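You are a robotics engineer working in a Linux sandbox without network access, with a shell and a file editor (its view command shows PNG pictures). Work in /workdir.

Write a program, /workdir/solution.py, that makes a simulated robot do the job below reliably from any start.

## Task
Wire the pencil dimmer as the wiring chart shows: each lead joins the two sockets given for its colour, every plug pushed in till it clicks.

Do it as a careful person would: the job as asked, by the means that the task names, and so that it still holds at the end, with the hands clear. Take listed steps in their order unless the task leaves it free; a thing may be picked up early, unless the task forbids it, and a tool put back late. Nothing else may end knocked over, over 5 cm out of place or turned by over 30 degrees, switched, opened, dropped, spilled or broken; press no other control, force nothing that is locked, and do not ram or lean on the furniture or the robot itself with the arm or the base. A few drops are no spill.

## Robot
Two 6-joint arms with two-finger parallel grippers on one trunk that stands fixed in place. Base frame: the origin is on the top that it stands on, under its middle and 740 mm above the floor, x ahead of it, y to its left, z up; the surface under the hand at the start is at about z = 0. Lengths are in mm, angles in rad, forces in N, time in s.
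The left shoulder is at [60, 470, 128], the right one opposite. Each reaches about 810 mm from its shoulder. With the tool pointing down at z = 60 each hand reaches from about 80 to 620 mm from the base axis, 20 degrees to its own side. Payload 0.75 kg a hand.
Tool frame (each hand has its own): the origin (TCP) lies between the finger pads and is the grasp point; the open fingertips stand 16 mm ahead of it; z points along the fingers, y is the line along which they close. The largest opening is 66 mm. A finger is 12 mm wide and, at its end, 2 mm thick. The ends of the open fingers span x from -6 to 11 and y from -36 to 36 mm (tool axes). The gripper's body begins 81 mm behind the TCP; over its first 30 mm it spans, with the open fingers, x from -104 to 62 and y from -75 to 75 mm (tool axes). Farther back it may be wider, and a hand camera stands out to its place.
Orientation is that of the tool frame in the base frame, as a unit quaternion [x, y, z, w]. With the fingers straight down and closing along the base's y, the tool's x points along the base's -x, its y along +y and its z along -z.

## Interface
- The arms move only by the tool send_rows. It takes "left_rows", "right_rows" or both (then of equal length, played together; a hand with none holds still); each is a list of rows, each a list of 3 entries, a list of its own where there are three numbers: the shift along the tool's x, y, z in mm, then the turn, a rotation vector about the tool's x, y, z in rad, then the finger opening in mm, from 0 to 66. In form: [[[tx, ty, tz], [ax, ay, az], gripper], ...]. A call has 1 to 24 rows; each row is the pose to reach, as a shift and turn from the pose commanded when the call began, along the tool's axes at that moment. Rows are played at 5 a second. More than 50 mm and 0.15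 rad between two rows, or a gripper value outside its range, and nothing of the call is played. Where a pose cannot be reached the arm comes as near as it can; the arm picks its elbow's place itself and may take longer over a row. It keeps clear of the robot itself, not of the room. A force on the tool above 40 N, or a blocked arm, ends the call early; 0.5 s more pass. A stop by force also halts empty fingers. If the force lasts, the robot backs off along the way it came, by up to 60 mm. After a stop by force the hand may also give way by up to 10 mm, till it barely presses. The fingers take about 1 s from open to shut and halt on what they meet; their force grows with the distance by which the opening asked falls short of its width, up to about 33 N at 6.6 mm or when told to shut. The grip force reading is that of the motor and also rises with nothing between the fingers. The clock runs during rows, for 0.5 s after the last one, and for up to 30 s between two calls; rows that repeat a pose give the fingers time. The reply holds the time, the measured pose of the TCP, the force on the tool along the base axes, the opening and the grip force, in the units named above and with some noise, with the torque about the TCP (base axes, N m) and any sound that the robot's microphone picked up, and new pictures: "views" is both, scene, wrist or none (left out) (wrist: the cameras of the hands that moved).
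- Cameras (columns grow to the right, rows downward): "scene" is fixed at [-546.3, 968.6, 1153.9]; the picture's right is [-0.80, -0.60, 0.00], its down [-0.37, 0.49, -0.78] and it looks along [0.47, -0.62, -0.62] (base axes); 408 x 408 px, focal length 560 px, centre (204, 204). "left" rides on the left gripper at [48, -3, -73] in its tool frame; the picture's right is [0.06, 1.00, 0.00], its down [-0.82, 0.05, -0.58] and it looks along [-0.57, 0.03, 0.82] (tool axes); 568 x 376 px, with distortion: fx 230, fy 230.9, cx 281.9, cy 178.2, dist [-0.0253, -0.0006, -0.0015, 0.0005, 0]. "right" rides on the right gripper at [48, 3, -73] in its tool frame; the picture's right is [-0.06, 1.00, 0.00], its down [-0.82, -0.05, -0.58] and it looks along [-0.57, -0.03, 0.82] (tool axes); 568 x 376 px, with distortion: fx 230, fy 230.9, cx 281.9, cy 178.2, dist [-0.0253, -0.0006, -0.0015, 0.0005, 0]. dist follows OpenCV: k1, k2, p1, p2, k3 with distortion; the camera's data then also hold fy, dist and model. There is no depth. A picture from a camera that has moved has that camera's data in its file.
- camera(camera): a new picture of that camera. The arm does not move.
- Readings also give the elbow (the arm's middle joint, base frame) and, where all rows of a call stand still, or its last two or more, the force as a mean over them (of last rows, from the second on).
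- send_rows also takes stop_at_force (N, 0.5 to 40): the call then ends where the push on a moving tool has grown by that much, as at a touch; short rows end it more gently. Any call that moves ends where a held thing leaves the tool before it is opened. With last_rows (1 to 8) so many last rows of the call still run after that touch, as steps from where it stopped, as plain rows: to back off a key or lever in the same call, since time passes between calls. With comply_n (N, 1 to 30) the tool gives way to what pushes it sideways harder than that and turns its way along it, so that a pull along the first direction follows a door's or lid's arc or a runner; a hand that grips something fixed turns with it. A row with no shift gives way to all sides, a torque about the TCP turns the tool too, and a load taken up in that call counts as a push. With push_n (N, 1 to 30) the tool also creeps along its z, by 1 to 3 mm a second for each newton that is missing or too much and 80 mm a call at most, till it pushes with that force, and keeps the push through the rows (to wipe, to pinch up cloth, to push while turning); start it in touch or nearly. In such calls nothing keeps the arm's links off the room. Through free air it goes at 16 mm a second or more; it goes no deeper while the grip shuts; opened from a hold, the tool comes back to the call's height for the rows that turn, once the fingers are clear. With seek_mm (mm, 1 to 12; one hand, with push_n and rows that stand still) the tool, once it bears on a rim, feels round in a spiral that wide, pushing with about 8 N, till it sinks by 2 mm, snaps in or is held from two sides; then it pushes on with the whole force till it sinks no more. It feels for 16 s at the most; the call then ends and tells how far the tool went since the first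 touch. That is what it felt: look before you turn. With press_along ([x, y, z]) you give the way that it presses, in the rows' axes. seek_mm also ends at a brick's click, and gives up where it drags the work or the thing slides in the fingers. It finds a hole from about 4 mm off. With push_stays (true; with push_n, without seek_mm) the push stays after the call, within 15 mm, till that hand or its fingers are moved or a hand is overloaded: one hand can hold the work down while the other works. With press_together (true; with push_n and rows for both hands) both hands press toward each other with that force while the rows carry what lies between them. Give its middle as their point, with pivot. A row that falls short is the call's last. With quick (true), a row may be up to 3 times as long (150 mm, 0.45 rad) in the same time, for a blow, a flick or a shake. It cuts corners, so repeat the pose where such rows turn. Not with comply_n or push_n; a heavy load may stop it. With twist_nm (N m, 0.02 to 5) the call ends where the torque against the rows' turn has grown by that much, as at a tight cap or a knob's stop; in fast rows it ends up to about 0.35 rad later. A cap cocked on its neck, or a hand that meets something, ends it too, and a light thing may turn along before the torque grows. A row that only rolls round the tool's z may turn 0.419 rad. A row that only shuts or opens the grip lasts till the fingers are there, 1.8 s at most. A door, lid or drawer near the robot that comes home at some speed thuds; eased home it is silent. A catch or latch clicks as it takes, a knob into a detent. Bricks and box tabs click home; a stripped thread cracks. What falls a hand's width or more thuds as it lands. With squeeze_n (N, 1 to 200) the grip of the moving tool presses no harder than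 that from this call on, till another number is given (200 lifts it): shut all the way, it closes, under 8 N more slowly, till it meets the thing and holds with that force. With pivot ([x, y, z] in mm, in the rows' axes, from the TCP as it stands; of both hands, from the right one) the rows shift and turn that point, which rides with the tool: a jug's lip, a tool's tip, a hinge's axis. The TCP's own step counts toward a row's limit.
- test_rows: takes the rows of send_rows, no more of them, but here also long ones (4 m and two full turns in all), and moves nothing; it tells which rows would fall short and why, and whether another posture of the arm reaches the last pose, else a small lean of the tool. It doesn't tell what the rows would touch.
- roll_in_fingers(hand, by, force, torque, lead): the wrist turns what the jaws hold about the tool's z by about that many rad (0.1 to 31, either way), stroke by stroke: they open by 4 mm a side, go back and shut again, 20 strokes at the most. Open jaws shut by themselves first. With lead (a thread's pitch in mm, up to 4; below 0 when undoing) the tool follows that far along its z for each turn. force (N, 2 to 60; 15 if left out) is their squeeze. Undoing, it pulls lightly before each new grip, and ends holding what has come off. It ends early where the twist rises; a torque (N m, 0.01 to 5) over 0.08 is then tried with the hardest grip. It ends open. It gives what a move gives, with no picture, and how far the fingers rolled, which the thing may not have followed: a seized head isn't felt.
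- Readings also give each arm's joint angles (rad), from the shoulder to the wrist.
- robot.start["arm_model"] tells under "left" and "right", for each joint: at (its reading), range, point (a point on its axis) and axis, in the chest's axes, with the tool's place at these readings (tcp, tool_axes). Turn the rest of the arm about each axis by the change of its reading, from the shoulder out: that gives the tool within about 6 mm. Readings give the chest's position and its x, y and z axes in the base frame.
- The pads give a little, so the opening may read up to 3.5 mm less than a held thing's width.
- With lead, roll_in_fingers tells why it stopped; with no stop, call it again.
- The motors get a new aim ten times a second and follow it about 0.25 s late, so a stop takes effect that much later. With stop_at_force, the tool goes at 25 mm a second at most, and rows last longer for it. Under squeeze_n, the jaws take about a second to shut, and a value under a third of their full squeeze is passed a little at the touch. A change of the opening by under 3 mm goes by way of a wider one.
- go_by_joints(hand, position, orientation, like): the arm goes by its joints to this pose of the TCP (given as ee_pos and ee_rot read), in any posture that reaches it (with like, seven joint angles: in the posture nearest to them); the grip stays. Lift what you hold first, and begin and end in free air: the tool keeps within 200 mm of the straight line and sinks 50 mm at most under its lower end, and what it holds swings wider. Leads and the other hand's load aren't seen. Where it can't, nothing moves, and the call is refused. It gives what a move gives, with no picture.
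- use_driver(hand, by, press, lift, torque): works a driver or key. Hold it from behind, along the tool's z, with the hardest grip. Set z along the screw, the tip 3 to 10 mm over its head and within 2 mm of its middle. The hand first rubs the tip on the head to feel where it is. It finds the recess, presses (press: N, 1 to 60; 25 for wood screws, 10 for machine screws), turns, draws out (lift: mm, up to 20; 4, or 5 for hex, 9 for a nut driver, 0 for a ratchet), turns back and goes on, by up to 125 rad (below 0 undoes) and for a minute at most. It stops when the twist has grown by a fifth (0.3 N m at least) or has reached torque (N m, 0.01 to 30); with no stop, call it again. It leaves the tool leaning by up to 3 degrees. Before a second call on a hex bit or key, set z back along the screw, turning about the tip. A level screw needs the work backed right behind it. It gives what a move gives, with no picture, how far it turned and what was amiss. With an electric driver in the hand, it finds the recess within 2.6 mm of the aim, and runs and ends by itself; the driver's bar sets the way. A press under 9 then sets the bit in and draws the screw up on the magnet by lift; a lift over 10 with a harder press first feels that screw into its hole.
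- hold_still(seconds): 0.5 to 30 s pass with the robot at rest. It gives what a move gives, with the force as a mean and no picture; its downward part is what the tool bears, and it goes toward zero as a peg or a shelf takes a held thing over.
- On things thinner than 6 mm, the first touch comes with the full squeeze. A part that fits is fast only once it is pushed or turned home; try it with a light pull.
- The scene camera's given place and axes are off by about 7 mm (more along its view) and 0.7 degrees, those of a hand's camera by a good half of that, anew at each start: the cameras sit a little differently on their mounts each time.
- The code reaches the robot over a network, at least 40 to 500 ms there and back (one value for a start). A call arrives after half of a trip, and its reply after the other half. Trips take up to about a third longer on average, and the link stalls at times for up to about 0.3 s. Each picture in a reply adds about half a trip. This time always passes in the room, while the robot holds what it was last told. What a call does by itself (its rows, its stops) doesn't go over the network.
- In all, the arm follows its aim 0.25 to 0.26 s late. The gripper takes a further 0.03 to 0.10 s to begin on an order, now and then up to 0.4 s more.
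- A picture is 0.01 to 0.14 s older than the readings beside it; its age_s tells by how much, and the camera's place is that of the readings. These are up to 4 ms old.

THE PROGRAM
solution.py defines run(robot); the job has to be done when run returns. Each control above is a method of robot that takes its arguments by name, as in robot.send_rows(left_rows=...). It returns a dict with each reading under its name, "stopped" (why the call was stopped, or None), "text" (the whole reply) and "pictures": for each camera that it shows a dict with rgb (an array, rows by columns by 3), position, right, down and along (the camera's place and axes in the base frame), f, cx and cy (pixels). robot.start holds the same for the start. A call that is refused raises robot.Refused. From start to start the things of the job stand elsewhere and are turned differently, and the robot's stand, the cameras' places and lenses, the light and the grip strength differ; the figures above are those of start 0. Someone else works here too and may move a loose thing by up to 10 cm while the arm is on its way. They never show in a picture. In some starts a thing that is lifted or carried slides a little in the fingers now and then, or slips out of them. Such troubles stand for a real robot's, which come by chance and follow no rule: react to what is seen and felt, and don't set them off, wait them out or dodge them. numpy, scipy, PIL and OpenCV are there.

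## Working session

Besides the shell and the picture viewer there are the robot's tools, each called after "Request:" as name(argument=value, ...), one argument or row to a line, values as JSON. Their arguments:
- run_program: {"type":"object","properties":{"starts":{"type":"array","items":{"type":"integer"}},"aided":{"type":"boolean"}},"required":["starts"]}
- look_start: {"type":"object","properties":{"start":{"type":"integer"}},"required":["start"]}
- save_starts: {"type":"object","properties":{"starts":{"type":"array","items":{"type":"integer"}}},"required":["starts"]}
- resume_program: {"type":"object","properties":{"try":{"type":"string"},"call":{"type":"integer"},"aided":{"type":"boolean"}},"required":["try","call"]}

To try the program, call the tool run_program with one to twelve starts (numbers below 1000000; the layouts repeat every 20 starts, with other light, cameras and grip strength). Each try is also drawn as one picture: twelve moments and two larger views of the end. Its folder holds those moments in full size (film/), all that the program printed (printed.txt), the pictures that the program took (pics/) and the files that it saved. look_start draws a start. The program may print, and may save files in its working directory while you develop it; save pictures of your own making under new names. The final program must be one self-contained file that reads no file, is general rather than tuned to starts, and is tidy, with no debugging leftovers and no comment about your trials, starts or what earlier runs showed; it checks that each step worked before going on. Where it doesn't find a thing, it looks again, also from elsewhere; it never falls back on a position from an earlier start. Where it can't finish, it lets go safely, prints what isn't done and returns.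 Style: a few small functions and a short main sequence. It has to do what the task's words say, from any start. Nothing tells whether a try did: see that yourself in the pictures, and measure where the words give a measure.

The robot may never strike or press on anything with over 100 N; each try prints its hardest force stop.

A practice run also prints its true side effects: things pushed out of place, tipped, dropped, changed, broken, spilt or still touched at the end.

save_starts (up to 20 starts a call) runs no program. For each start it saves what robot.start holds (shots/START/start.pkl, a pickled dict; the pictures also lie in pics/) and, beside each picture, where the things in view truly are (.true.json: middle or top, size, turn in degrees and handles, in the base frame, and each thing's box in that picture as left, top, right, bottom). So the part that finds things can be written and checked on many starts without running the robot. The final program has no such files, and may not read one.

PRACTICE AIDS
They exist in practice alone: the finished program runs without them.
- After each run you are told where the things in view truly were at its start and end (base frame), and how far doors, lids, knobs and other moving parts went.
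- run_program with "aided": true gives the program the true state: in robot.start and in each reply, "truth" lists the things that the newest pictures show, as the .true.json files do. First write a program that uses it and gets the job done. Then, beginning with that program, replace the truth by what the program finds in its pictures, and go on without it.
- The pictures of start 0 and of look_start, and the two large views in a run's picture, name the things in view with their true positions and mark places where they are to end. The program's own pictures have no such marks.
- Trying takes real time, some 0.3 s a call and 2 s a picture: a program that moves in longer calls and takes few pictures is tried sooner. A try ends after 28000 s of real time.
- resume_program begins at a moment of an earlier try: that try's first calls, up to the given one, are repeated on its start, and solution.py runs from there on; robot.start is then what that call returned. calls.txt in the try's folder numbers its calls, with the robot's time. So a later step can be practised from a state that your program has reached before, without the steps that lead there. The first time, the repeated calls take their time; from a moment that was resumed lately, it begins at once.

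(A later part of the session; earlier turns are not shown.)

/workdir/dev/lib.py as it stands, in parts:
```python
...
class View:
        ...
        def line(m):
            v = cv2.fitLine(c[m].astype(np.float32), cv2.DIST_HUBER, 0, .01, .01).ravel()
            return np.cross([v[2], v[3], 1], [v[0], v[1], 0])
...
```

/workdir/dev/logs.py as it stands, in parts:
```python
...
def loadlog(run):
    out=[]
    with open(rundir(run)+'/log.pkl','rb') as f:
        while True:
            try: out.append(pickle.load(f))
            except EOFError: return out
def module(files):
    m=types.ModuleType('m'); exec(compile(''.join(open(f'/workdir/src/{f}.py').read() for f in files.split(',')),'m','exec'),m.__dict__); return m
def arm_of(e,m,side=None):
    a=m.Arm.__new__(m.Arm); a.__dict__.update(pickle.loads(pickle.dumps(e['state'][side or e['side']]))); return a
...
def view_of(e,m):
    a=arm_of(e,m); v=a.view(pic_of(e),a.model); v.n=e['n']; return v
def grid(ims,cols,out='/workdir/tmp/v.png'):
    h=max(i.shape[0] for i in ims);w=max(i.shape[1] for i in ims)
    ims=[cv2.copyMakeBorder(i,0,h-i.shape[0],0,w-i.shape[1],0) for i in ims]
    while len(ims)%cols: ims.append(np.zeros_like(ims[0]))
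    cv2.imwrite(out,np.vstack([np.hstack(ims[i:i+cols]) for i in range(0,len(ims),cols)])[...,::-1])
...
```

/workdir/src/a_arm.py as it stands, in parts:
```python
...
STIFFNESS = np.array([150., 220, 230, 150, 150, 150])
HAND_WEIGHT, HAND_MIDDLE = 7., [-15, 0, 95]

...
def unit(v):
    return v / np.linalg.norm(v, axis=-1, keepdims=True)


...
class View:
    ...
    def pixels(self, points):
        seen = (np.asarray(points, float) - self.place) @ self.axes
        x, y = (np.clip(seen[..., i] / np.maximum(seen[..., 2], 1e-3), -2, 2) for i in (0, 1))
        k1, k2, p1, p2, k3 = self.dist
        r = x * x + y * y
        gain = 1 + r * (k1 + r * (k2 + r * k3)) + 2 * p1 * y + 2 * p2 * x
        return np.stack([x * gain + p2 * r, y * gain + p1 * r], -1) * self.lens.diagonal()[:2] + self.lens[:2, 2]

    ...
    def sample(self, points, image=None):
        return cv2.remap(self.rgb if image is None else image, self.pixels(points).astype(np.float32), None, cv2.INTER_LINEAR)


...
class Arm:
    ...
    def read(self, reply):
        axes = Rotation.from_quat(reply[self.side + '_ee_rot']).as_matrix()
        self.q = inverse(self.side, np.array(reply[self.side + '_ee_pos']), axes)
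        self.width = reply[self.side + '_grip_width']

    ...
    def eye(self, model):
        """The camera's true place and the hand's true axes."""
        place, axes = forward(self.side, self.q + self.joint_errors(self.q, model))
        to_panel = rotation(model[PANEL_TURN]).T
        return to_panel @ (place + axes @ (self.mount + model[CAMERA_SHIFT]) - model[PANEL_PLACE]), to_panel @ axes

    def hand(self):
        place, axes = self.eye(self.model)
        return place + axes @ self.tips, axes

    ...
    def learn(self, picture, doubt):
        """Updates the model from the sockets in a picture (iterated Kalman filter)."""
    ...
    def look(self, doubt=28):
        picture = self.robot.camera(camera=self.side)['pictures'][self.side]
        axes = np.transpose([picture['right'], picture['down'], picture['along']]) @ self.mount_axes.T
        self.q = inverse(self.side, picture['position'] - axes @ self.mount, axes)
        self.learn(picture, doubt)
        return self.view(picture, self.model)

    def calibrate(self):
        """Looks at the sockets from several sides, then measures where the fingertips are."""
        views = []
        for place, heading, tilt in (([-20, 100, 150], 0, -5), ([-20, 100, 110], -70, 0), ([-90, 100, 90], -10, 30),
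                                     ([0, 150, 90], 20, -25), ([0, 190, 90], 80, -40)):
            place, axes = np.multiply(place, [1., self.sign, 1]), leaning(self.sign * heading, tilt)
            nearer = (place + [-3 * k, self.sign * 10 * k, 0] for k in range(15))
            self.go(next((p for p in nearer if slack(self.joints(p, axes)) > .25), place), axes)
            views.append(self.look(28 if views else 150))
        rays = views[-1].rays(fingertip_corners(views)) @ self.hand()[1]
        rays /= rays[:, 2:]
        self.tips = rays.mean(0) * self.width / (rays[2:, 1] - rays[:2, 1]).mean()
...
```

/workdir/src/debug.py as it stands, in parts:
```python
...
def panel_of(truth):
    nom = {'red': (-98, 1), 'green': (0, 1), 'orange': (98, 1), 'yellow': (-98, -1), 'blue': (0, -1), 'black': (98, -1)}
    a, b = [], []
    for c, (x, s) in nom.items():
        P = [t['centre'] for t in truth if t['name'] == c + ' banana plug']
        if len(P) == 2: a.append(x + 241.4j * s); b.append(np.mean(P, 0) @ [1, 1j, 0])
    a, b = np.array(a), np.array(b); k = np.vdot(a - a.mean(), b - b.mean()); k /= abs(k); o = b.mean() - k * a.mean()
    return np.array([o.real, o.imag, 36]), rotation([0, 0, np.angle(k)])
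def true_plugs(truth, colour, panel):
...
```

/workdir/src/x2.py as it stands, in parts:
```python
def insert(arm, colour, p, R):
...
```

View /workdir/tmp/v.png

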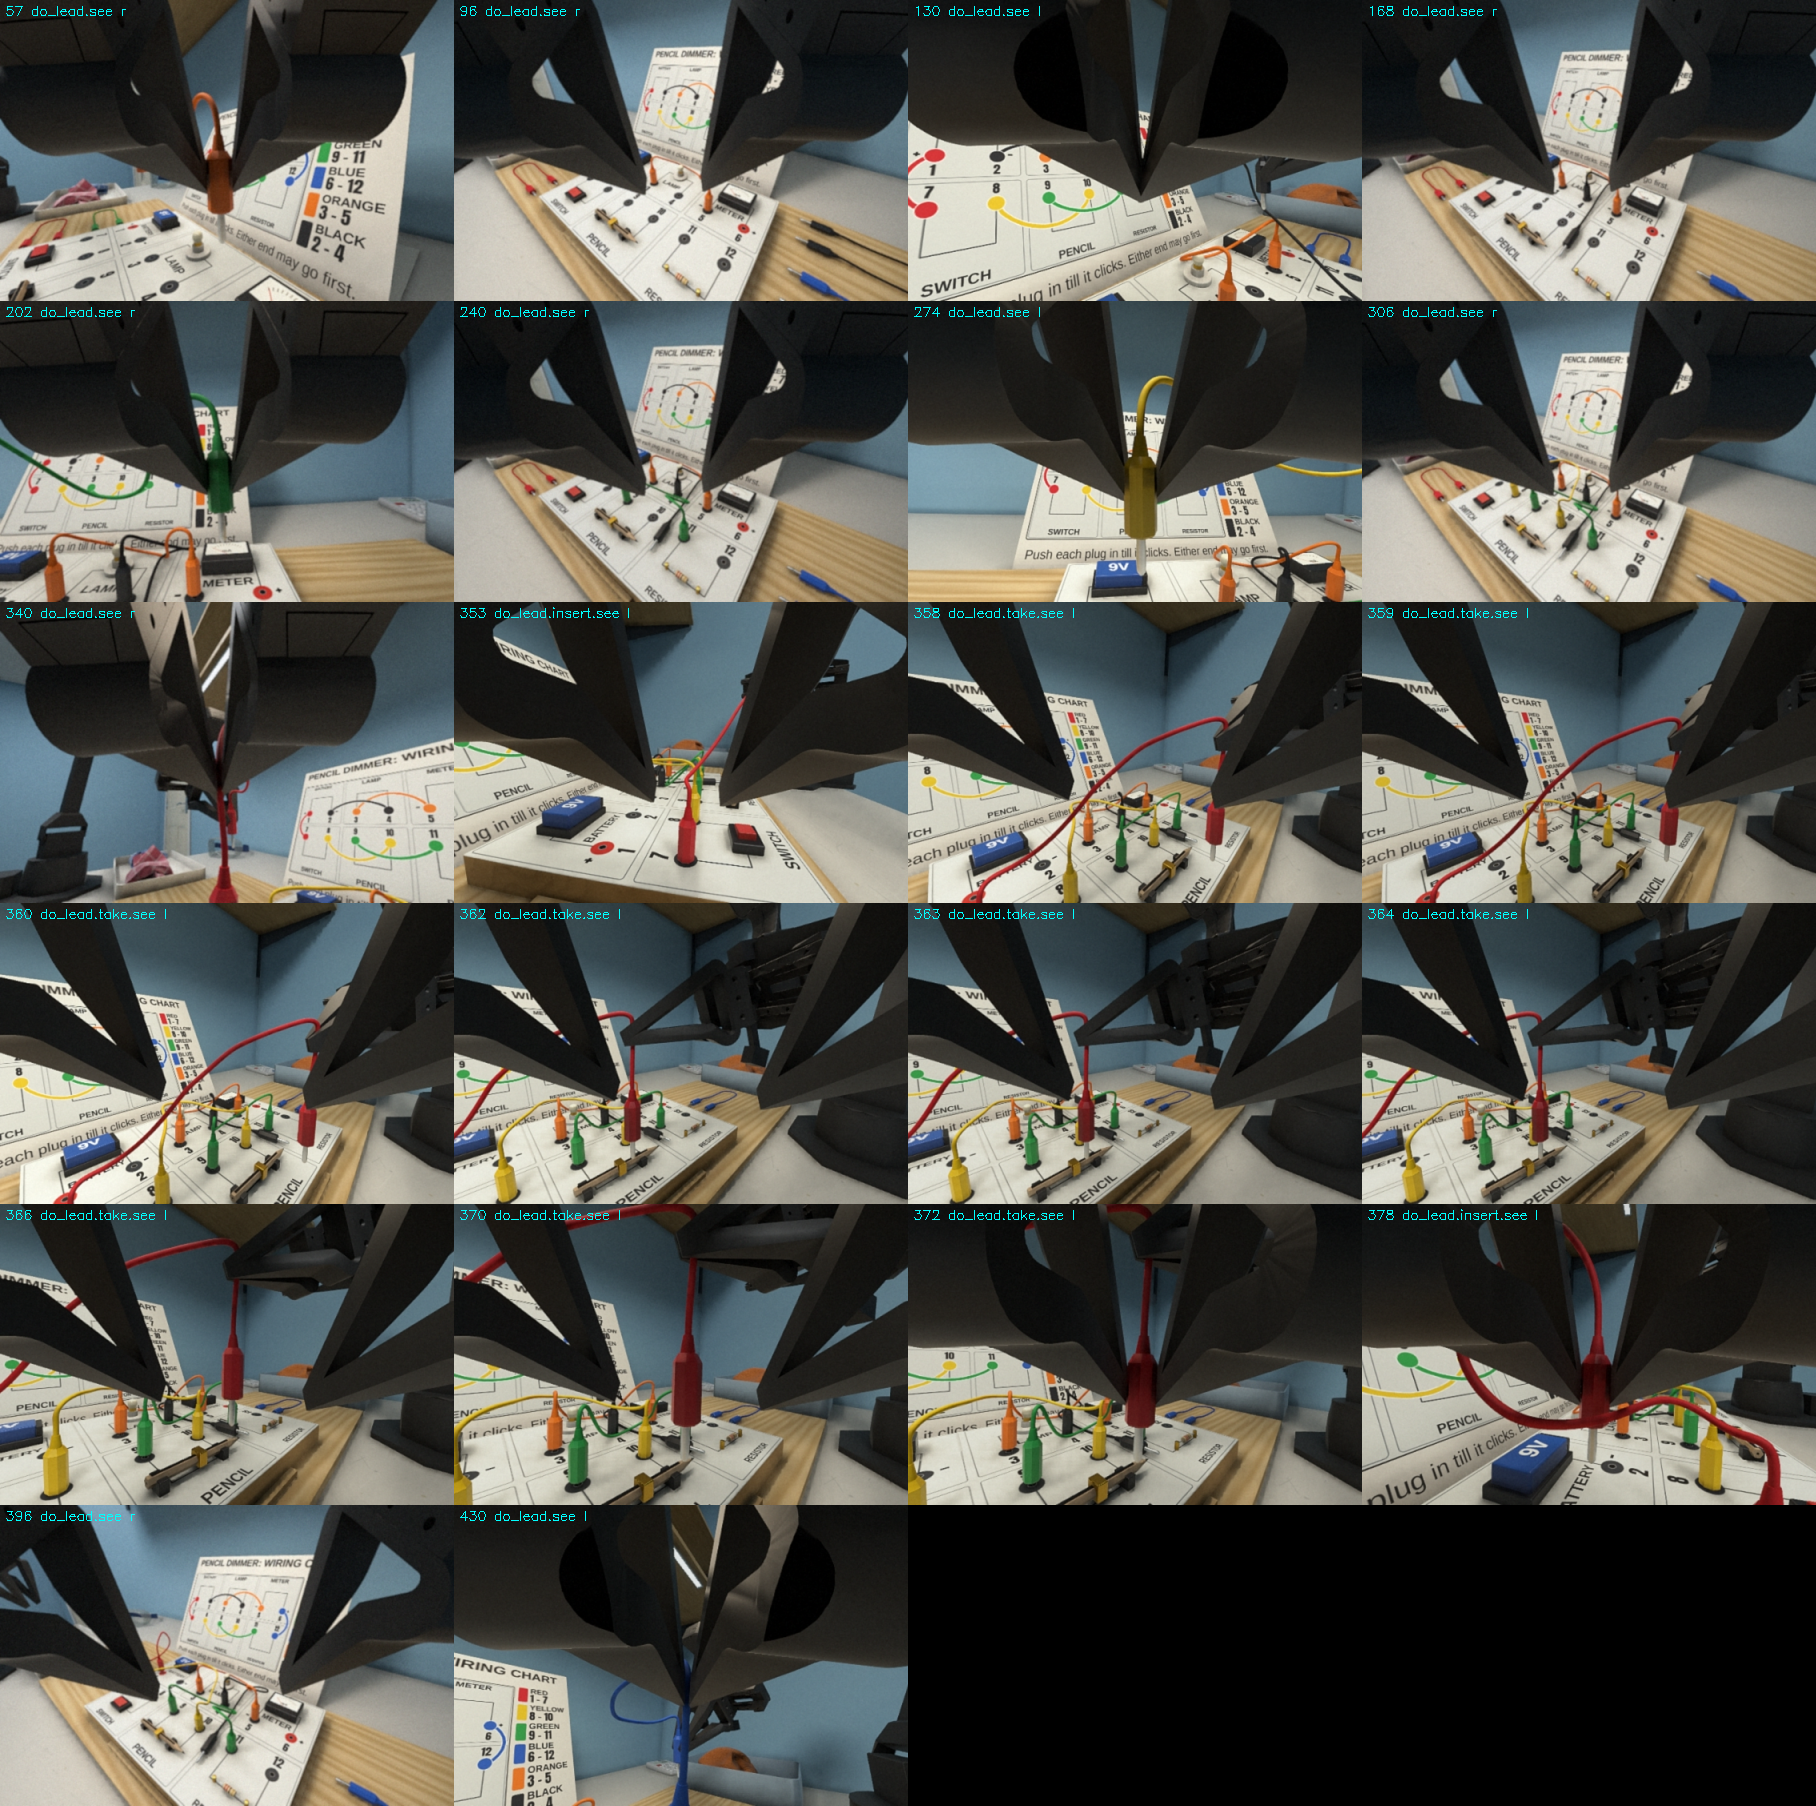

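```bash
cd /workdir && cat > dev/col1.py <<'E'
import sys; sys.path.insert(0,'dev')
from logs import *
m=module('a_arm,x1,debug'); m.note=lambda *a:0
import collections
S=collections.defaultdict(list)
def inside(v,p):
    u=v.pixels(p); return 5<u[0]<563 and 5<u[1]<125 and (p-v.place)@v.axes[:,2]>0
def white(v):
    P=np.array([[x,y,0.] for x in (-55,-15,15,50,105,-100) for y in range(-170,171,10)]); P=np.array([p for p in P if inside(v,p)])
    if len(P)<10: return None
    c=v.sample(P[None])[0].astype(float); k=c.sum(1)>=np.median(c.sum(1)); return np.median(c[k],0)
nom={'red':(-98,1),'green':(0,1),'orange':(98,1),'yellow':(-98,-1),'blue':(0,-1),'black':(98,-1)}
for run in ('10:6','10:0','10:5','10:13'):
    L=loadlog(run); P=m.panel_of(L[0]['r']['truth']) if 0 else (np.array([335,{'10:6':-145,'10:5':-45}.get(run,-95),36.]),np.eye(3))
    for e in L:
        if 'side' not in e: continue
        v=view_of(e,m); w=white(v)
        if w is not None: S['white',run,e['side']].append(w)
        for c in nom:
            for ce,ax,t in m.true_plugs(e['r']['truth'],c,P):
                u=v.pixels(ce); d=np.linalg.norm(ce-v.place)
                if d<260 and (inside(v,ce) or abs(u[0]-282)<15 and u[1]<200):
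                    s=m.unit(np.cross(ax,ce-v.place)); S[c,run,e['side']]+=list(v.sample(np.array([[ce+ax*4+s*k for k in (-4,0,4)]]))[0])
        for y in (-300,-220,220,300):
            for x in (-50,-47,-44,47,50,53):
                p=np.array([x,y,-24.])
                if inside(v,p) and np.linalg.norm(p-v.place)<260 and v.place[1]*np.sign(y)>150: S['wood',run,e['side']].append(v.sample(p[None,None])[0,0])
for k in sorted(S):
    a=np.array(S[k],np.float32); h=cv2.cvtColor(a[None]/255,cv2.COLOR_RGB2HSV)[0]; h[:,0]=(h[:,0]+60)%360-60
    print(*k,len(a),np.median(a,0).round(),'H',np.percentile(h[:,0],[8,50,92]).round(),'S',(100*np.percentile(h[:,1],[8,50,92])).round(),'V',(100*np.percentile(h[:,2],[8,50,92])).round())
E
python3 dev/col1.py
```

```text
black 10:0 left 9 [25. 26. 29.] H [ 32.  90. 205.] S [ 5. 10. 24.] V [ 7. 11. 18.]
black 10:0 right 9 [46. 39. 35.] H [17. 24. 26.] S [13. 21. 26.] V [12. 18. 37.]
black 10:6 left 6 [46. 46. 44.] H [31. 55. 96.] S [ 3.  7. 13.] V [16. 18. 32.]
black 10:6 right 33 [41. 42. 39.] H [ 0. 40. 89.] S [ 1. 10. 17.] V [13. 16. 26.]
blue 10:0 right 3 [ 33.  58. 112.] H [221. 222. 225.] S [55. 68. 70.] V [28. 44. 50.]
blue 10:13 right 3 [ 27.  51. 100.] H [220. 221. 224.] S [55. 72. 73.] V [23. 39. 45.]
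blue 10:5 right 3 [ 42.  75. 141.] H [220. 220. 220.] S [59. 69. 70.] V [34. 55. 62.]
blue 10:6 left 33 [35. 48. 85.] H [  0. 222. 225.] S [ 0. 56. 63.] V [ 0. 33. 41.]
blue 10:6 right 24 [ 43.  66. 124.] H [220. 222. 225.] S [51. 60. 71.] V [29. 49. 65.]
green 10:0 left 18 [ 54. 149.  66.] H [114. 126. 129.] S [46. 57. 65.] V [27. 58. 67.]
green 10:0 right 30 [42. 80. 42.] H [113. 120. 125.] S [43. 47. 57.] V [28. 31. 39.]
green 10:13 left 6 [ 68. 160.  82.] H [116. 129. 130.] S [53. 55. 60.] V [42. 63. 66.]
green 10:5 left 3 [ 44. 116.  62.] H [120. 132. 133.] S [56. 58. 64.] V [31. 45. 48.]
green 10:6 left 78 [ 50. 112.  57.] H [ 52. 126. 130.] S [18. 55. 67.] V [32. 44. 57.]
green 10:6 right 54 [44. 94. 50.] H [122. 127. 133.] S [39. 51. 62.] V [25. 37. 42.]
orange 10:0 left 30 [218. 106.  42.] H [21. 22. 24.] S [73. 80. 89.] V [61. 85. 95.]
orange 10:0 right 66 [155.  76.  35.] H [19. 20. 21.] S [74. 77. 81.] V [45. 61. 78.]
orange 10:13 left 21 [218. 105.  39.] H [20. 23. 25.] S [70. 80. 88.] V [ 56.  85. 100.]
orange 10:13 right 33 [131.  62.  28.] H [20. 21. 22.] S [74. 79. 83.] V [43. 51. 70.]
orange 10:5 left 18 [174.  84.  26.] H [21. 23. 26.] S [68. 81. 89.] V [42. 68. 77.]
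orange 10:5 right 42 [140.  70.  32.] H [20. 21. 23.] S [70. 76. 80.] V [44. 55. 67.]
orange 10:6 left 81 [180.  91.  35.] H [21. 23. 24.] S [64. 79. 86.] V [49. 71. 80.]
orange 10:6 right 78 [145.  76.  36.] H [20. 21. 23.] S [63. 75. 79.] V [40. 57. 70.]
red 10:0 left 12 [172.  40.  37.] H [-1.  0.  3.] S [ 0. 63. 79.] V [ 0. 68. 93.]
red 10:13 left 6 [242. 113. 115.] H [-2. -1.  1.] S [37. 54. 77.] V [ 81.  95. 100.]
red 10:5 left 12 [152.  39.  40.] H [-3. -1.  0.] S [ 0. 59. 76.] V [ 0. 60. 82.]
red 10:6 left 78 [120.  37.  36.] H [-1.  1.  4.] S [60. 70. 79.] V [31. 47. 79.]
red 10:6 right 15 [0. 0. 0.] H [-3.  0.  0.] S [ 0.  0. 68.] V [ 0.  0. 43.]
white 10:0 left 21 [249. 244. 229.] H [41. 47. 60.] S [ 5.  8. 10.] V [ 93.  98. 100.]
white 10:0 right 33 [238. 228. 213.] H [32. 34. 37.] S [ 9. 11. 12.] V [90. 93. 99.]
white 10:13 left 9 [255. 250. 238.] H [26. 44. 60.] S [2. 6. 8.] V [ 93. 100. 100.]
white 10:13 right 19 [232. 229. 218.] H [41. 43. 47.] S [ 6.  6. 10.] V [84. 91. 94.]
white 10:5 left 9 [205. 212. 210.] H [139. 160. 174.] S [3. 4. 5.] V [72. 83. 89.]
white 10:5 right 19 [253. 250. 234.] H [50. 56. 60.] S [1. 6. 8.] V [ 92.  99. 100.]
white 10:6 left 56 [210. 208. 194.] H [50. 53. 59.] S [ 6.  8. 10.] V [75. 82. 88.]
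white 10:6 right 51 [221. 218. 208.] H [44. 49. 53.] S [4. 6. 8.] V [80. 87. 93.]
wood 10:0 left 24 [216. 179. 124.] H [35. 35. 36.] S [39. 43. 46.] V [81. 85. 88.]
wood 10:0 right 12 [216. 177. 130.] H [32. 33. 33.] S [39. 40. 43.] V [79. 85. 88.]
wood 10:13 left 12 [225. 187. 133.] H [35. 35. 36.] S [37. 41. 43.] V [82. 88. 97.]
wood 10:13 right 6 [212. 179. 131.] H [35. 35. 36.] S [37. 38. 42.] V [78. 83. 84.]
wood 10:5 left 12 [169. 149. 109.] H [38. 40. 40.] S [33. 36. 39.] V [63. 66. 72.]
wood 10:5 right 6 [219. 188. 136.] H [36. 37. 38.] S [37. 38. 41.] V [81. 86. 89.]
wood 10:6 left 38 [188. 158. 112.] H [37. 37. 39.] S [38. 42. 45.] V [69. 74. 78.]
wood 10:6 right 35 [195. 167. 124.] H [35. 36. 38.] S [35. 37. 43.] V [72. 76. 82.]
yellow 10:0 right 9 [184. 136.  16.] H [ 0. 42. 44.] S [ 0. 89. 93.] V [ 0. 72. 82.]
yellow 10:13 right 9 [146. 110.  12.] H [ 0. 43. 46.] S [ 0. 89. 93.] V [ 0. 57. 67.]
yellow 10:5 right 9 [175. 135.  16.] H [ 0. 44. 46.] S [ 0. 89. 91.] V [ 0. 69. 81.]
yellow 10:6 left 99 [152. 124.  33.] H [43. 46. 47.] S [66. 78. 82.] V [42. 60. 74.]
yellow 10:6 right 27 [174. 133.  22.] H [ 0. 45. 47.] S [ 0. 84. 92.] V [ 0. 68. 82.]
```

```bash
cd /workdir && cat > tmp/t4.py <<'E'
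import sys; sys.path.insert(0,'dev')
from logs import *
m=module('a_arm,x1,debug')
ims=[]
for run,n,c in (('10:6',370,'red'),('10:6',52,'orange'),('10:0',52,'orange'),('10:5',52,'orange'),('10:13',52,'orange'),('10:0',27,'orange'),('10:5',33,'orange')):
    e=[e for e in loadlog(run) if e['n']==n][0]; v=view_of(e,m); P=(np.array([335,{'10:6':-145,'10:5':-45}.get(run,-95),36.]),np.eye(3))
    ce,ax,_=min(m.true_plugs(e['r']['truth'],c,P),key=lambda p:np.linalg.norm(p[0]-v.place))
    s=m.unit(np.cross(ax,ce-v.place))
    t,u=np.meshgrid(np.arange(-45,32,.1),np.arange(-11,11,.1),indexing='ij')
    im=v.sample(ce+t[...,None]*ax+u[...,None]*s).copy()
    for k in range(-40,31,5): cv2.line(im,(0,(k+45)*10),(30,(k+45)*10),(255,255,255)); cv2.putText(im,str(k),(0,(k+45)*10),0,.4,(255,0,255))
    ims.append(im)
grid(ims,7)
E
python3 tmp/t4.py
```

```text
(no output)
```

View /workdir/tmp/v.png

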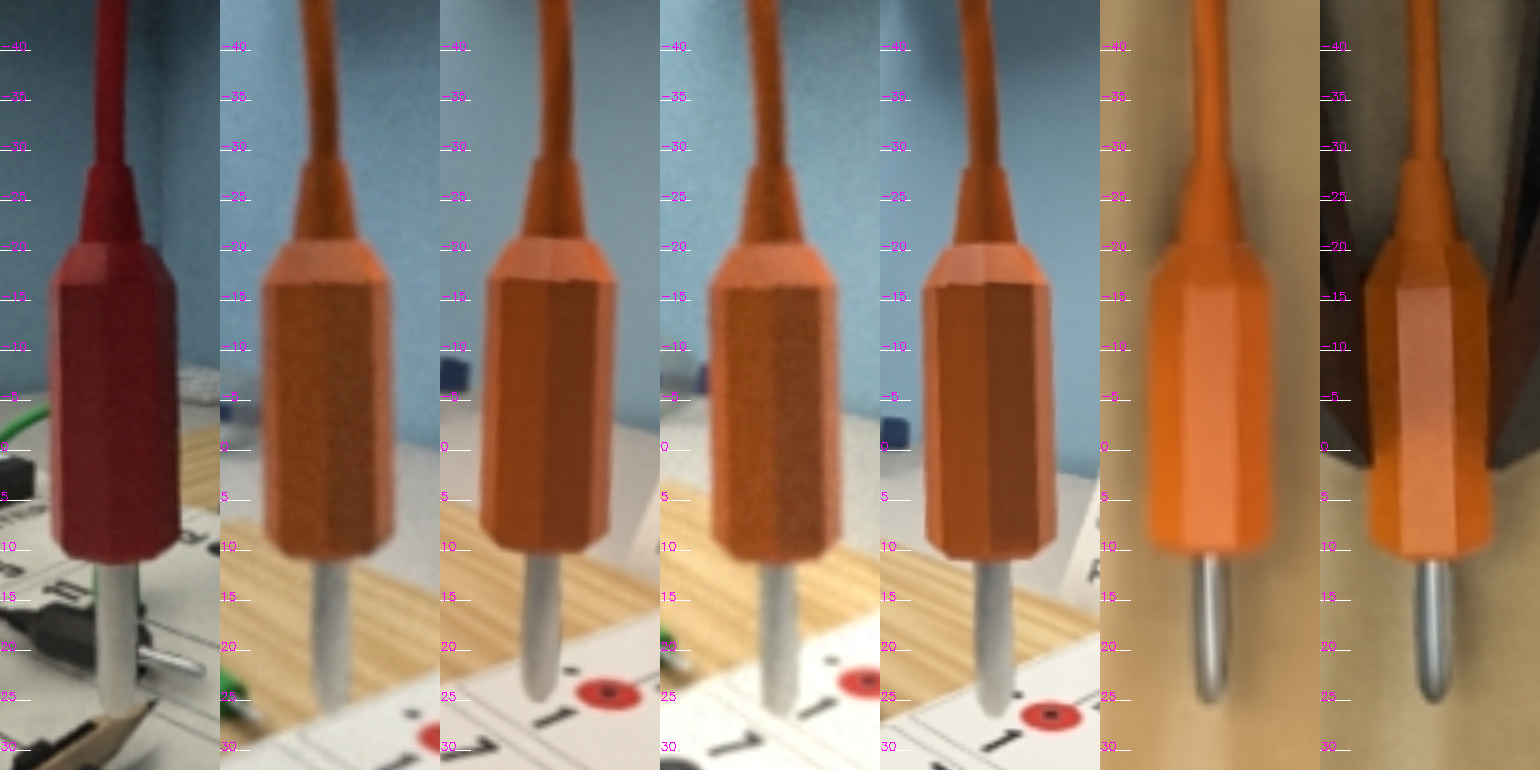

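```bash
cd /workdir && cat > src/b_see.py <<'E'


# ---------------------------------------------------------------- plugs

# Hue, its tolerance and the least saturation of each colour.
PAINTS = {'red': (0, 9, .42), 'orange': (22, 7, .55), 'yellow': (45, 7, .58), 'green': (128, 30, .33), 'blue': (223, 10, .42), 'black': None}

# Half of a plug's outline: way from its middle toward the tip, radius, outward normal (the same two parts).
OUTLINE = np.array([[9.5, 4.2, 1, 0], [7, 6.2, 0, 1], [2, 6.2, 0, 1], [-3, 6.2, 0, 1], [-8, 6.2, 0, 1], [-14, 6.2, 0, 1],
                    [-19, 5.1, -.5, .87], [-21, 3.9, -.9, .44], [-24, 2.9, 0, 1], [-28, 2.3, 0, 1],
                    [14, 2, 0, 1], [20, 2, 0, 1], [25.3, .7, 1, 0]])
OUTLINE = np.r_[OUTLINE, OUTLINE * [1, -1, 1, -1]]
IS_PIN, IS_RIM = OUTLINE[:, 0] > 10, OUTLINE[:, 0] == 9.5
TO_TIP, PIN_LENGTH = 25.5, 16.


def likeness(rgb, colour):
    """How much each pixel has this colour, from 0 to 1."""
    hue, saturation, value = cv2.split(cv2.cvtColor(rgb.astype(np.float32) / 255, cv2.COLOR_RGB2HSV))
    if colour == 'black':
        return np.clip((.55 - value) / .15, 0, 1) * np.clip((.12 - saturation * value) / .05, 0, 1)
    middle, tolerance, least = PAINTS[colour]
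    return np.clip(2 - abs((hue - middle + 180) % 360 - 180) / tolerance, 0, 1) * np.clip((saturation - least) / .2 + .5, 0, 1) * (value > .12)


def features(view, colour):
    rgb = cv2.GaussianBlur(view.rgb.astype(np.float32), (0, 0), .7)
    return np.dstack([np.sqrt(rgb), likeness(rgb, colour) * view.free])


def two_best(scores):
    return np.sqrt(np.sort(np.maximum(scores, 0), 0)[-2:]).mean(0) ** 2


def outline_match(view, image, middles, axes, margin):
    """How well plugs at these poses fit a view: their colour `margin` inside the outline, another one outside."""
    sight = unit(middles - view.place)
    side = unit(np.cross(axes, sight))
    slant = np.sum(axes * sight, 1, keepdims=True)
    along = OUTLINE[:, 0] + 4.5 * IS_RIM * abs(slant) / np.sqrt(1.01 - slant ** 2)
    inside, outside = (view.sample(middles[:, None] + (along + step * OUTLINE[:, 2])[..., None] * axes[:, None]
                                   + (OUTLINE[:, 1] + step * OUTLINE[:, 3])[:, None] * side[:, None], image)
                       for step in (-np.minimum(margin, abs(OUTLINE[:, 1])), margin))
    contrast = np.linalg.norm((inside - outside)[..., :3], axis=2)
    body, pin = inside[:, ~IS_PIN, 3].mean(1), inside[:, IS_PIN, 3].mean(1)
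    return (body * (1 + np.mean(contrast / (contrast + 3), 1) * 2) - outside[..., 3].mean(1) - .3 * pin) / 2


def find_plug(views, colour, middle, reach, axis, sway, shun=()):
    """Middle, axis and score of the best plug within `reach` of a place and about `sway` of an axis."""
    dice = np.random.default_rng(0)
    images = [features(view, colour) for view in views]
    middles = middle + dice.uniform(-1, 1, (int(np.prod(np.ones(3) * reach) / 6000) + 2, 1000, 3)) * reach
    middles = middles[two_best([v.sample(middles, i[..., 3].copy()) for v, i in zip(views, images)]) > .5]
    for place in shun:
        middles = middles[np.linalg.norm(middles - place, axis=1) > 25]
    if not len(middles):
        return middle, axis, 0
    middles = dice.choice(middles, 12000 if np.max(sway) > .5 else 2000)
    axes = unit(axis + dice.normal(size=middles.shape) * sway)
    for step in np.geomspace(3, .12, 10):
        scores = two_best([outline_match(v, i, middles, axes, .6 + .8 * step) for v, i in zip(views, images)])
        best = np.argsort(-scores)[:25]
        found = middles[best[0]], axes[best[0]], scores[best[0]]
        jitter = dice.normal(size=(2, 600, 3)) * step * (np.arange(600) >= 25)[:, None]
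        middles, axes = middles[np.tile(best, 24)] + jitter[0], unit(axes[np.tile(best, 24)] + jitter[1] * min(.06, np.max(sway)))
    return found
E
python3 - <<'E'
s=open('/workdir/src/a_arm.py').read()
s=s.replace('''        self.learn(picture, doubt)
        return self.view(picture, self.model)
''','''        self.learn(picture, doubt)
        view = self.view(picture, self.model)
        view.free = self.past_fingers(view)
        return view

    def past_fingers(self, view):
        """1 for each pixel that the fingers leave free."""
        place, axes = self.hand()
        free = np.ones(view.rgb.shape[:2], np.uint8)
        for side in (1, -1):
            corners = (FINGER + [0, self.width / 2 + 1, 0]) * [1, side, 1]
            cv2.fillPoly(free, [view.pixels(place + corners @ axes.T).astype(np.int32)], 0)
        return free
''')
s=s.replace("HAND_WEIGHT, HAND_MIDDLE","FINGER = np.array([[5, 0, 0], [-5, 0, 0], [-39, 0, -78], [-39, 80, -78], [14, 70, -45], [14, 16, -45], [5, 2, 0]])\nHAND_WEIGHT, HAND_MIDDLE",1)
open('/workdir/src/a_arm.py','w').write(s)
s=open('/workdir/dev/logs.py').read()
s=s.replace("v.n=e['n']; return v","v.n=e['n']; v.free=a.past_fingers(v); return v")
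open('/workdir/dev/logs.py','w').write(s)
E
cat > tmp/t5.py <<'E'
import sys,time; sys.path.insert(0,'dev')
from logs import *
m=module('a_arm,b_see,x1,debug'); m.note=lambda *a:0
np.set_printoptions(precision=1,suppress=True)
order=['orange','black','green','yellow','red','blue']; ims=[]
for run in ('10:6','10:0','10:5','10:13'):
    L=[e for e in loadlog(run) if 'side' in e]; P=(np.array([335,{'10:6':-145,'10:5':-45}.get(run,-95),36.]),np.eye(3))
    k=-1; groups=[]
    for e in L:
        if groups and groups[-1][0]['tag']==e['tag'] and 'insert' not in e['tag']: groups[-1].append(e)
        else: groups.append([e])
    def ev(name,es,c,guess,reach,axis,sway):
        t=time.time(); vs=[view_of(e,m) for e in es]; p,ax,s=m.find_plug(vs,c,guess,reach,axis,sway)
        T=m.true_plugs(es[-1]['r']['truth'],c,P); o=''
        if T:
            ce,ta,tl=min(T,key=lambda x:np.linalg.norm(x[0]-p)); d=m.unit(ce-vs[-1].place); sd=m.unit(np.cross(ta,d)); B=np.array([np.cross(sd,ta),sd,ta])
            o=f'err(depth,side,axial) {B@(p-ce)} ang {np.degrees(B@ax)[:2]} tilt {np.degrees(np.arccos(-ax[2])):.1f}/{tl}'
        print(run,es[-1]['n'],name,c,'%.2f'%s,p,o,'%.2fs'%(time.time()-t)); return p,ax
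    for g in groups:
        tag=g[0]['tag']; h,R=arm_of(g[-1],m).hand()
        if 'pick' in tag:
            k+=1; c=order[k]
            if len(g)==3: ev('pick2',g[:2],c,h,20,np.zeros(3),[1,1,.3])
        if 'take' in tag:
            gs=h-[0,0,60*(arm_of(g[-1],m).width<5 and c!='black')]
            p,ax=ev('hang2',[g[2],g[5]],c,gs,40,-m.UP,.15)
            p,ax=ev('hang3',[g[2],g[6]],c,p,5,ax,.05)
            ev('hang1',[g[7]],c,p,5,ax,0)
        if 'insert' in tag and 5<arm_of(g[0],m).width<20: ev('inhand',g,c,h,10,-m.UP,.1)
    if run=='10:6':
        for e in L:
            if e['n'] in (27,40,59,117):
                v=view_of(e,m); im=v.rgb.copy(); im[v.free==0,0]+=70; ims.append(im[::-1,::-1])
grid(ims,2)
E
python3 tmp/t5.py
```

```text
10:6 27 pick2 orange 0.73 [ 76.9 241.9 -14.5] err(depth,side,axial) [-3.6 -0.1 -0.9] ang [ 2.4 -0.4] tilt 87.6/90 0.71s
10:6 46 hang2 orange 0.62 [-78.7  63.1 100.2] err(depth,side,axial) [ 3.4 -0.   0.8] ang [10.3  1.4] tilt 10.5/2 0.18s
10:6 48 hang3 orange 0.69 [-77.5  63.5 100.1] err(depth,side,axial) [ 4.3 -0.2  0.9] ang [12.6  0.6] tilt 12.7/2 0.15s
10:6 52 hang1 orange 0.96 [-77.5  63.6 100.1] err(depth,side,axial) [ 4.3 -0.3  0.9] ang [12.6  0.4] tilt 12.7/2 0.08s
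10:6 59 inhand orange 1.08 [32.3 27.6 63.3] err(depth,side,axial) [0.5 0.1 0.7] ang [-15.4   0.9] tilt 15.7/1 0.08s
10:6 78 inhand orange 0.99 [ 37.4 -85.5  56.7] err(depth,side,axial) [ 5.2 -0.5  1.1] ang [-5.3 -1.6] tilt 7.1/1 0.07s
10:6 100 pick2 black 0.76 [  77.  -240.2  -26.5] err(depth,side,axial) [ 8.5 -0.1  1.8] ang [4.3 0.8] tilt 85.7/90 0.34s
10:6 119 hang2 black 0.98 [-77.1  65.7  83.5]  0.15s
10:6 121 hang3 black 0.96 [-76.9  64.8  83.2]  0.18s
10:6 125 hang1 black 1.08 [-80.4  68.   85.5]  0.17s
10:6 132 inhand black 1.09 [ 35.4 -27.7  53. ]  0.09s
10:6 172 pick2 green 0.88 [-20.7 240.5 -18.7] err(depth,side,axial) [0.8 0.2 0.5] ang [-2.5 -0.4] tilt 92.5/90 0.68s
10:6 191 hang2 green 0.64 [-85.2  77.5  97.7] err(depth,side,axial) [15.6 -0.6  6.6] ang [ 2.4 -1.2] tilt 2.4/3 0.33s
10:6 193 hang3 green 0.57 [-73.8  86.2  95.4] err(depth,side,axial) [28.3 -1.7  9.6] ang [5.1 0.6] tilt 5.1/3 0.35s
10:6 197 hang1 green 0.81 [-85.8  69.5 102.9] err(depth,side,axial) [ 7.7 -0.8  2.1] ang [5.1 0.6] tilt 5.1/3 0.19s
10:6 204 inhand green 0.77 [-33.2  28.5  64.1] err(depth,side,axial) [ 1.5  0.2 -0.1] ang [-6.7 -0.7] tilt 6.7/0 0.17s
10:6 223 inhand green 0.82 [-24.8 -93.9  53.5] err(depth,side,axial) [4.3 1.  1.2] ang [-5.8 -0.4] tilt 10.0/3 0.18s
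10:6 244 pick2 yellow 0.71 [ -77.6 -241.4  -14. ] err(depth,side,axial) [-4.   0.5 -0.4] ang [15.1  0.2] tilt 74.7/90 0.37s
10:6 263 hang2 yellow 0.43 [-85.   25.6  98.4] err(depth,side,axial) [ 3.2 -1.1  2.6] ang [-27.4   0.5] tilt 27.9/5 0.16s
10:6 265 hang3 yellow 0.50 [-86.   29.1  99.8] err(depth,side,axial) [7.7 0.4 0.1] ang [-31.9  -0.4] tilt 35.5/4 0.15s
10:6 269 hang1 yellow 0.95 [-88.7  45.3 102. ] err(depth,side,axial) [-0.7  0.2 -3. ] ang [-33.2   1.3] tilt 35.5/3 0.08s
10:6 276 inhand yellow 0.94 [-25.8 -28.9  54.1] err(depth,side,axial) [5.1 1.  1.9] ang [-11.5  -1.6] tilt 11.7/1 0.07s
10:6 292 inhand yellow 0.88 [-31.5  94.   59.1] err(depth,side,axial) [1.7 0.7 0.9] ang [-6.6  3.1] tilt 7.3/3 0.05s
10:6 310 pick2 red 0.86 [-77.2 240.4 -19.6] err(depth,side,axial) [ 1.6 -0.2  0.6] ang [ 0.8 -0.1] tilt 89.2/90 0.28s
10:6 329 hang2 red 0.52 [-85.3  65.1 100.9] err(depth,side,axial) [ 0.  -0.3  2.1] ang [-0.9 -1.9] tilt 2.1/3 0.17s
10:6 331 hang3 red 0.00 [-85.3  65.1 100.9] err(depth,side,axial) [-0.1 -0.3  2.1] ang [-1.4 -1.6] tilt 2.1/3 0.04s
10:6 335 hang1 red 0.00 [-85.3  65.1 100.9] err(depth,side,axial) [-0.1 -0.3  2.1] ang [-1.5 -1.5] tilt 2.1/3 0.02s
10:6 342 inhand red 1.09 [-32.8 145.8  59.6] err(depth,side,axial) [3.1 1.2 1.4] ang [-9.   0.3] tilt 9.1/1 0.06s
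10:6 364 hang2 red 0.65 [-121.5   16.    77.6] err(depth,side,axial) [1.4 1.4 0.4] ang [-0.2  2. ] tilt 2.0/4 0.11s
10:6 366 hang3 red 0.82 [-121.6   16.3   77.7] err(depth,side,axial) [1.6 0.8 0.3] ang [-0.2  1.6] tilt 1.6/4 0.15s
10:6 370 hang1 red 1.11 [-120.6   15.3   77.3] err(depth,side,axial) [3.  0.7 0.7] ang [-0.2  1.6] tilt 1.6/4 0.11s
10:6 378 inhand red 0.96 [ 31.9 146.7  59. ] err(depth,side,axial) [1.  1.4 1. ] ang [-5.9 -1. ] tilt 6.0/3 0.07s
10:6 400 pick2 blue 0.71 [ -21.2 -240.   -24.9] err(depth,side,axial) [6.9 0.2 1. ] ang [-14.2  -0.7] tilt 104.3/90 0.74s
10:6 419 hang2 blue 0.61 [-80.2  68.9  85.2] err(depth,side,axial) [2.3 2.4 1.7] ang [6.9 5.9] tilt 6.4/4 0.28s
10:6 421 hang3 blue 0.56 [-80.3  70.5  86.3] err(depth,side,axial) [1.6 0.5 0.7] ang [5.3 1.9] tilt 5.7/4 0.30s
10:6 425 hang1 blue 0.00 [-80.3  70.5  86.3] err(depth,side,axial) [0.9 1.3 1.7] ang [5.3 1.9] tilt 5.7/4 0.04s
10:6 432 inhand blue 0.79 [ -30.  -144.9   48. ] err(depth,side,axial) [ 5.2 -0.7  1.8] ang [-8.7  0. ] tilt 10.8/4 0.17s
10:0 27 pick2 orange 0.70 [ 76.8 242.  -13.7] err(depth,side,axial) [-4.3 -0.3 -1. ] ang [ 5.1 -0.5] tilt 84.9/90 0.73s
10:0 46 hang2 orange 0.75 [-79.9  56.1  96.5] err(depth,side,axial) [2.4 0.  0.4] ang [ 5.7 -0.7] tilt 2.2/3 0.31s
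10:0 48 hang3 orange 0.82 [-79.   56.7  96.4] err(depth,side,axial) [ 3.4 -0.2  0.4] ang [ 7.8 -1.5] tilt 4.8/3 0.29s
10:0 52 hang1 orange 1.04 [-78.6  57.2  96.5] err(depth,side,axial) [ 4.  -0.4  0.2] ang [ 7.8 -1.7] tilt 4.8/3 0.16s
10:0 59 inhand orange 1.05 [34.3 25.8 61.1] err(depth,side,axial) [1.8 0.1 0.9] ang [-9.8  1.2] tilt 9.9/1 0.16s
10:0 78 inhand orange 1.00 [ 37.6 -84.4  58.2] err(depth,side,axial) [ 4.4 -0.2  1.8] ang [-0.7 -0.1] tilt 0.7/1 0.15s
10:0 101 pick2 black 0.69 [  76.  -239.8  -28.9] err(depth,side,axial) [10.9  0.6  2.2] ang [7.1 1.9] tilt 83.0/90 0.71s
10:0 120 hang2 black 0.00 [-103.7   55.9  322. ] err(depth,side,axial) [ 7.  -2.9  4. ] ang [0. 0.] tilt 0.0/1 0.06s
10:0 122 hang3 black 0.00 [-103.7   55.9  322. ] err(depth,side,axial) [ 6.6 -3.7  5. ] ang [0. 0.] tilt 0.0/0 0.06s
10:0 126 hang1 black 0.67 [-100.9   54.6  329.4] err(depth,side,axial) [-1.1 -1.2 -0.4] ang [0. 0.] tilt 0.0/1 0.14s
10:0 133 inhand black 1.12 [ 35.7 -30.2  56.2]  0.15s
10:0 174 pick2 green 0.89 [-21.  241.  -18.2] err(depth,side,axial) [ 0.2 -0.   0. ] ang [ 0.1 -0.2] tilt 89.9/90 0.71s
10:0 193 hang2 green 0.58 [-77.7  59.3  92.1] err(depth,side,axial) [0.5 0.2 1.9] ang [1.  2.1] tilt 2.3/2 0.24s
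10:0 195 hang3 green 0.69 [-76.5  61.4  93.3] err(depth,side,axial) [ 2.8 -0.5  0.7] ang [10.4  1.3] tilt 10.5/2 0.14s
10:0 199 hang1 green 0.90 [-76.4  61.6  93.3] err(depth,side,axial) [ 3.  -0.5  0.7] ang [10.4  1.1] tilt 10.5/2 0.07s
10:0 206 inhand green 0.81 [-37.   13.5  94.1] err(depth,side,axial) [4.  0.4 0.9] ang [-2.4  8.7] tilt 9.1/8 0.08s
10:5 27 pick2 orange 0.76 [ 77.  241.4 -15.9] err(depth,side,axial) [-2.1 -0.  -0.4] ang [0.5 0.2] tilt 89.5/90 0.33s
10:5 46 hang2 orange 0.64 [-80.   58.5  95.3] err(depth,side,axial) [3.1 0.8 1.7] ang [6.9 0.7] tilt 6.9/3 0.14s
10:5 48 hang3 orange 0.67 [-79.   59.1  95.2] err(depth,side,axial) [4.3 0.4 1.8] ang [11.6  0.9] tilt 11.7/3 0.14s
10:5 52 hang1 orange 0.98 [-79.6  58.4  95.6] err(depth,side,axial) [3.4 0.3 1.4] ang [11.6  0.6] tilt 11.7/3 0.07s
10:5 59 inhand orange 0.85 [33.8 26.5 56.3] err(depth,side,axial) [ 4.5 -0.3  0.7] ang [-9.7  0.8] tilt 9.7/3 0.07s
10:5 74 inhand orange 0.94 [ 37.3 -86.1  52.3] err(depth,side,axial) [ 5.5 -0.1  0.4] ang [-4.7 -0.6] tilt 8.6/3 0.07s
10:13 27 pick2 orange 0.70 [ 76.7 242.1 -13.7] err(depth,side,axial) [-4.3 -0.3 -1.1] ang [ 5.1 -0.2] tilt 84.9/90 0.35s
10:13 46 hang2 orange 0.82 [-82.5  52.1  98. ] err(depth,side,axial) [ 1.2 -0.1  2. ] ang [-2.7 -0.2] tilt 2.7/4 0.14s
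10:13 48 hang3 orange 0.82 [-81.1  52.9  98.8] err(depth,side,axial) [2.7 0.1 1.2] ang [0.8 1.6] tilt 1.8/4 0.14s
10:13 52 hang1 orange 0.97 [-81.2  53.   99. ] err(depth,side,axial) [ 2.7 -0.1  1. ] ang [0.9 1.5] tilt 1.8/4 0.07s
10:13 59 inhand orange 1.07 [36.1 24.2 57.2] err(depth,side,axial) [ 4.2 -0.1  1.8] ang [-12.1  -0.2] tilt 12.2/0 0.07s
10:13 78 inhand orange 0.86 [ 36.6 -85.4  57. ] err(depth,side,axial) [ 3.  -0.1 -0.1] ang [-5.1 -0.9] tilt 6.9/2 0.07s
```

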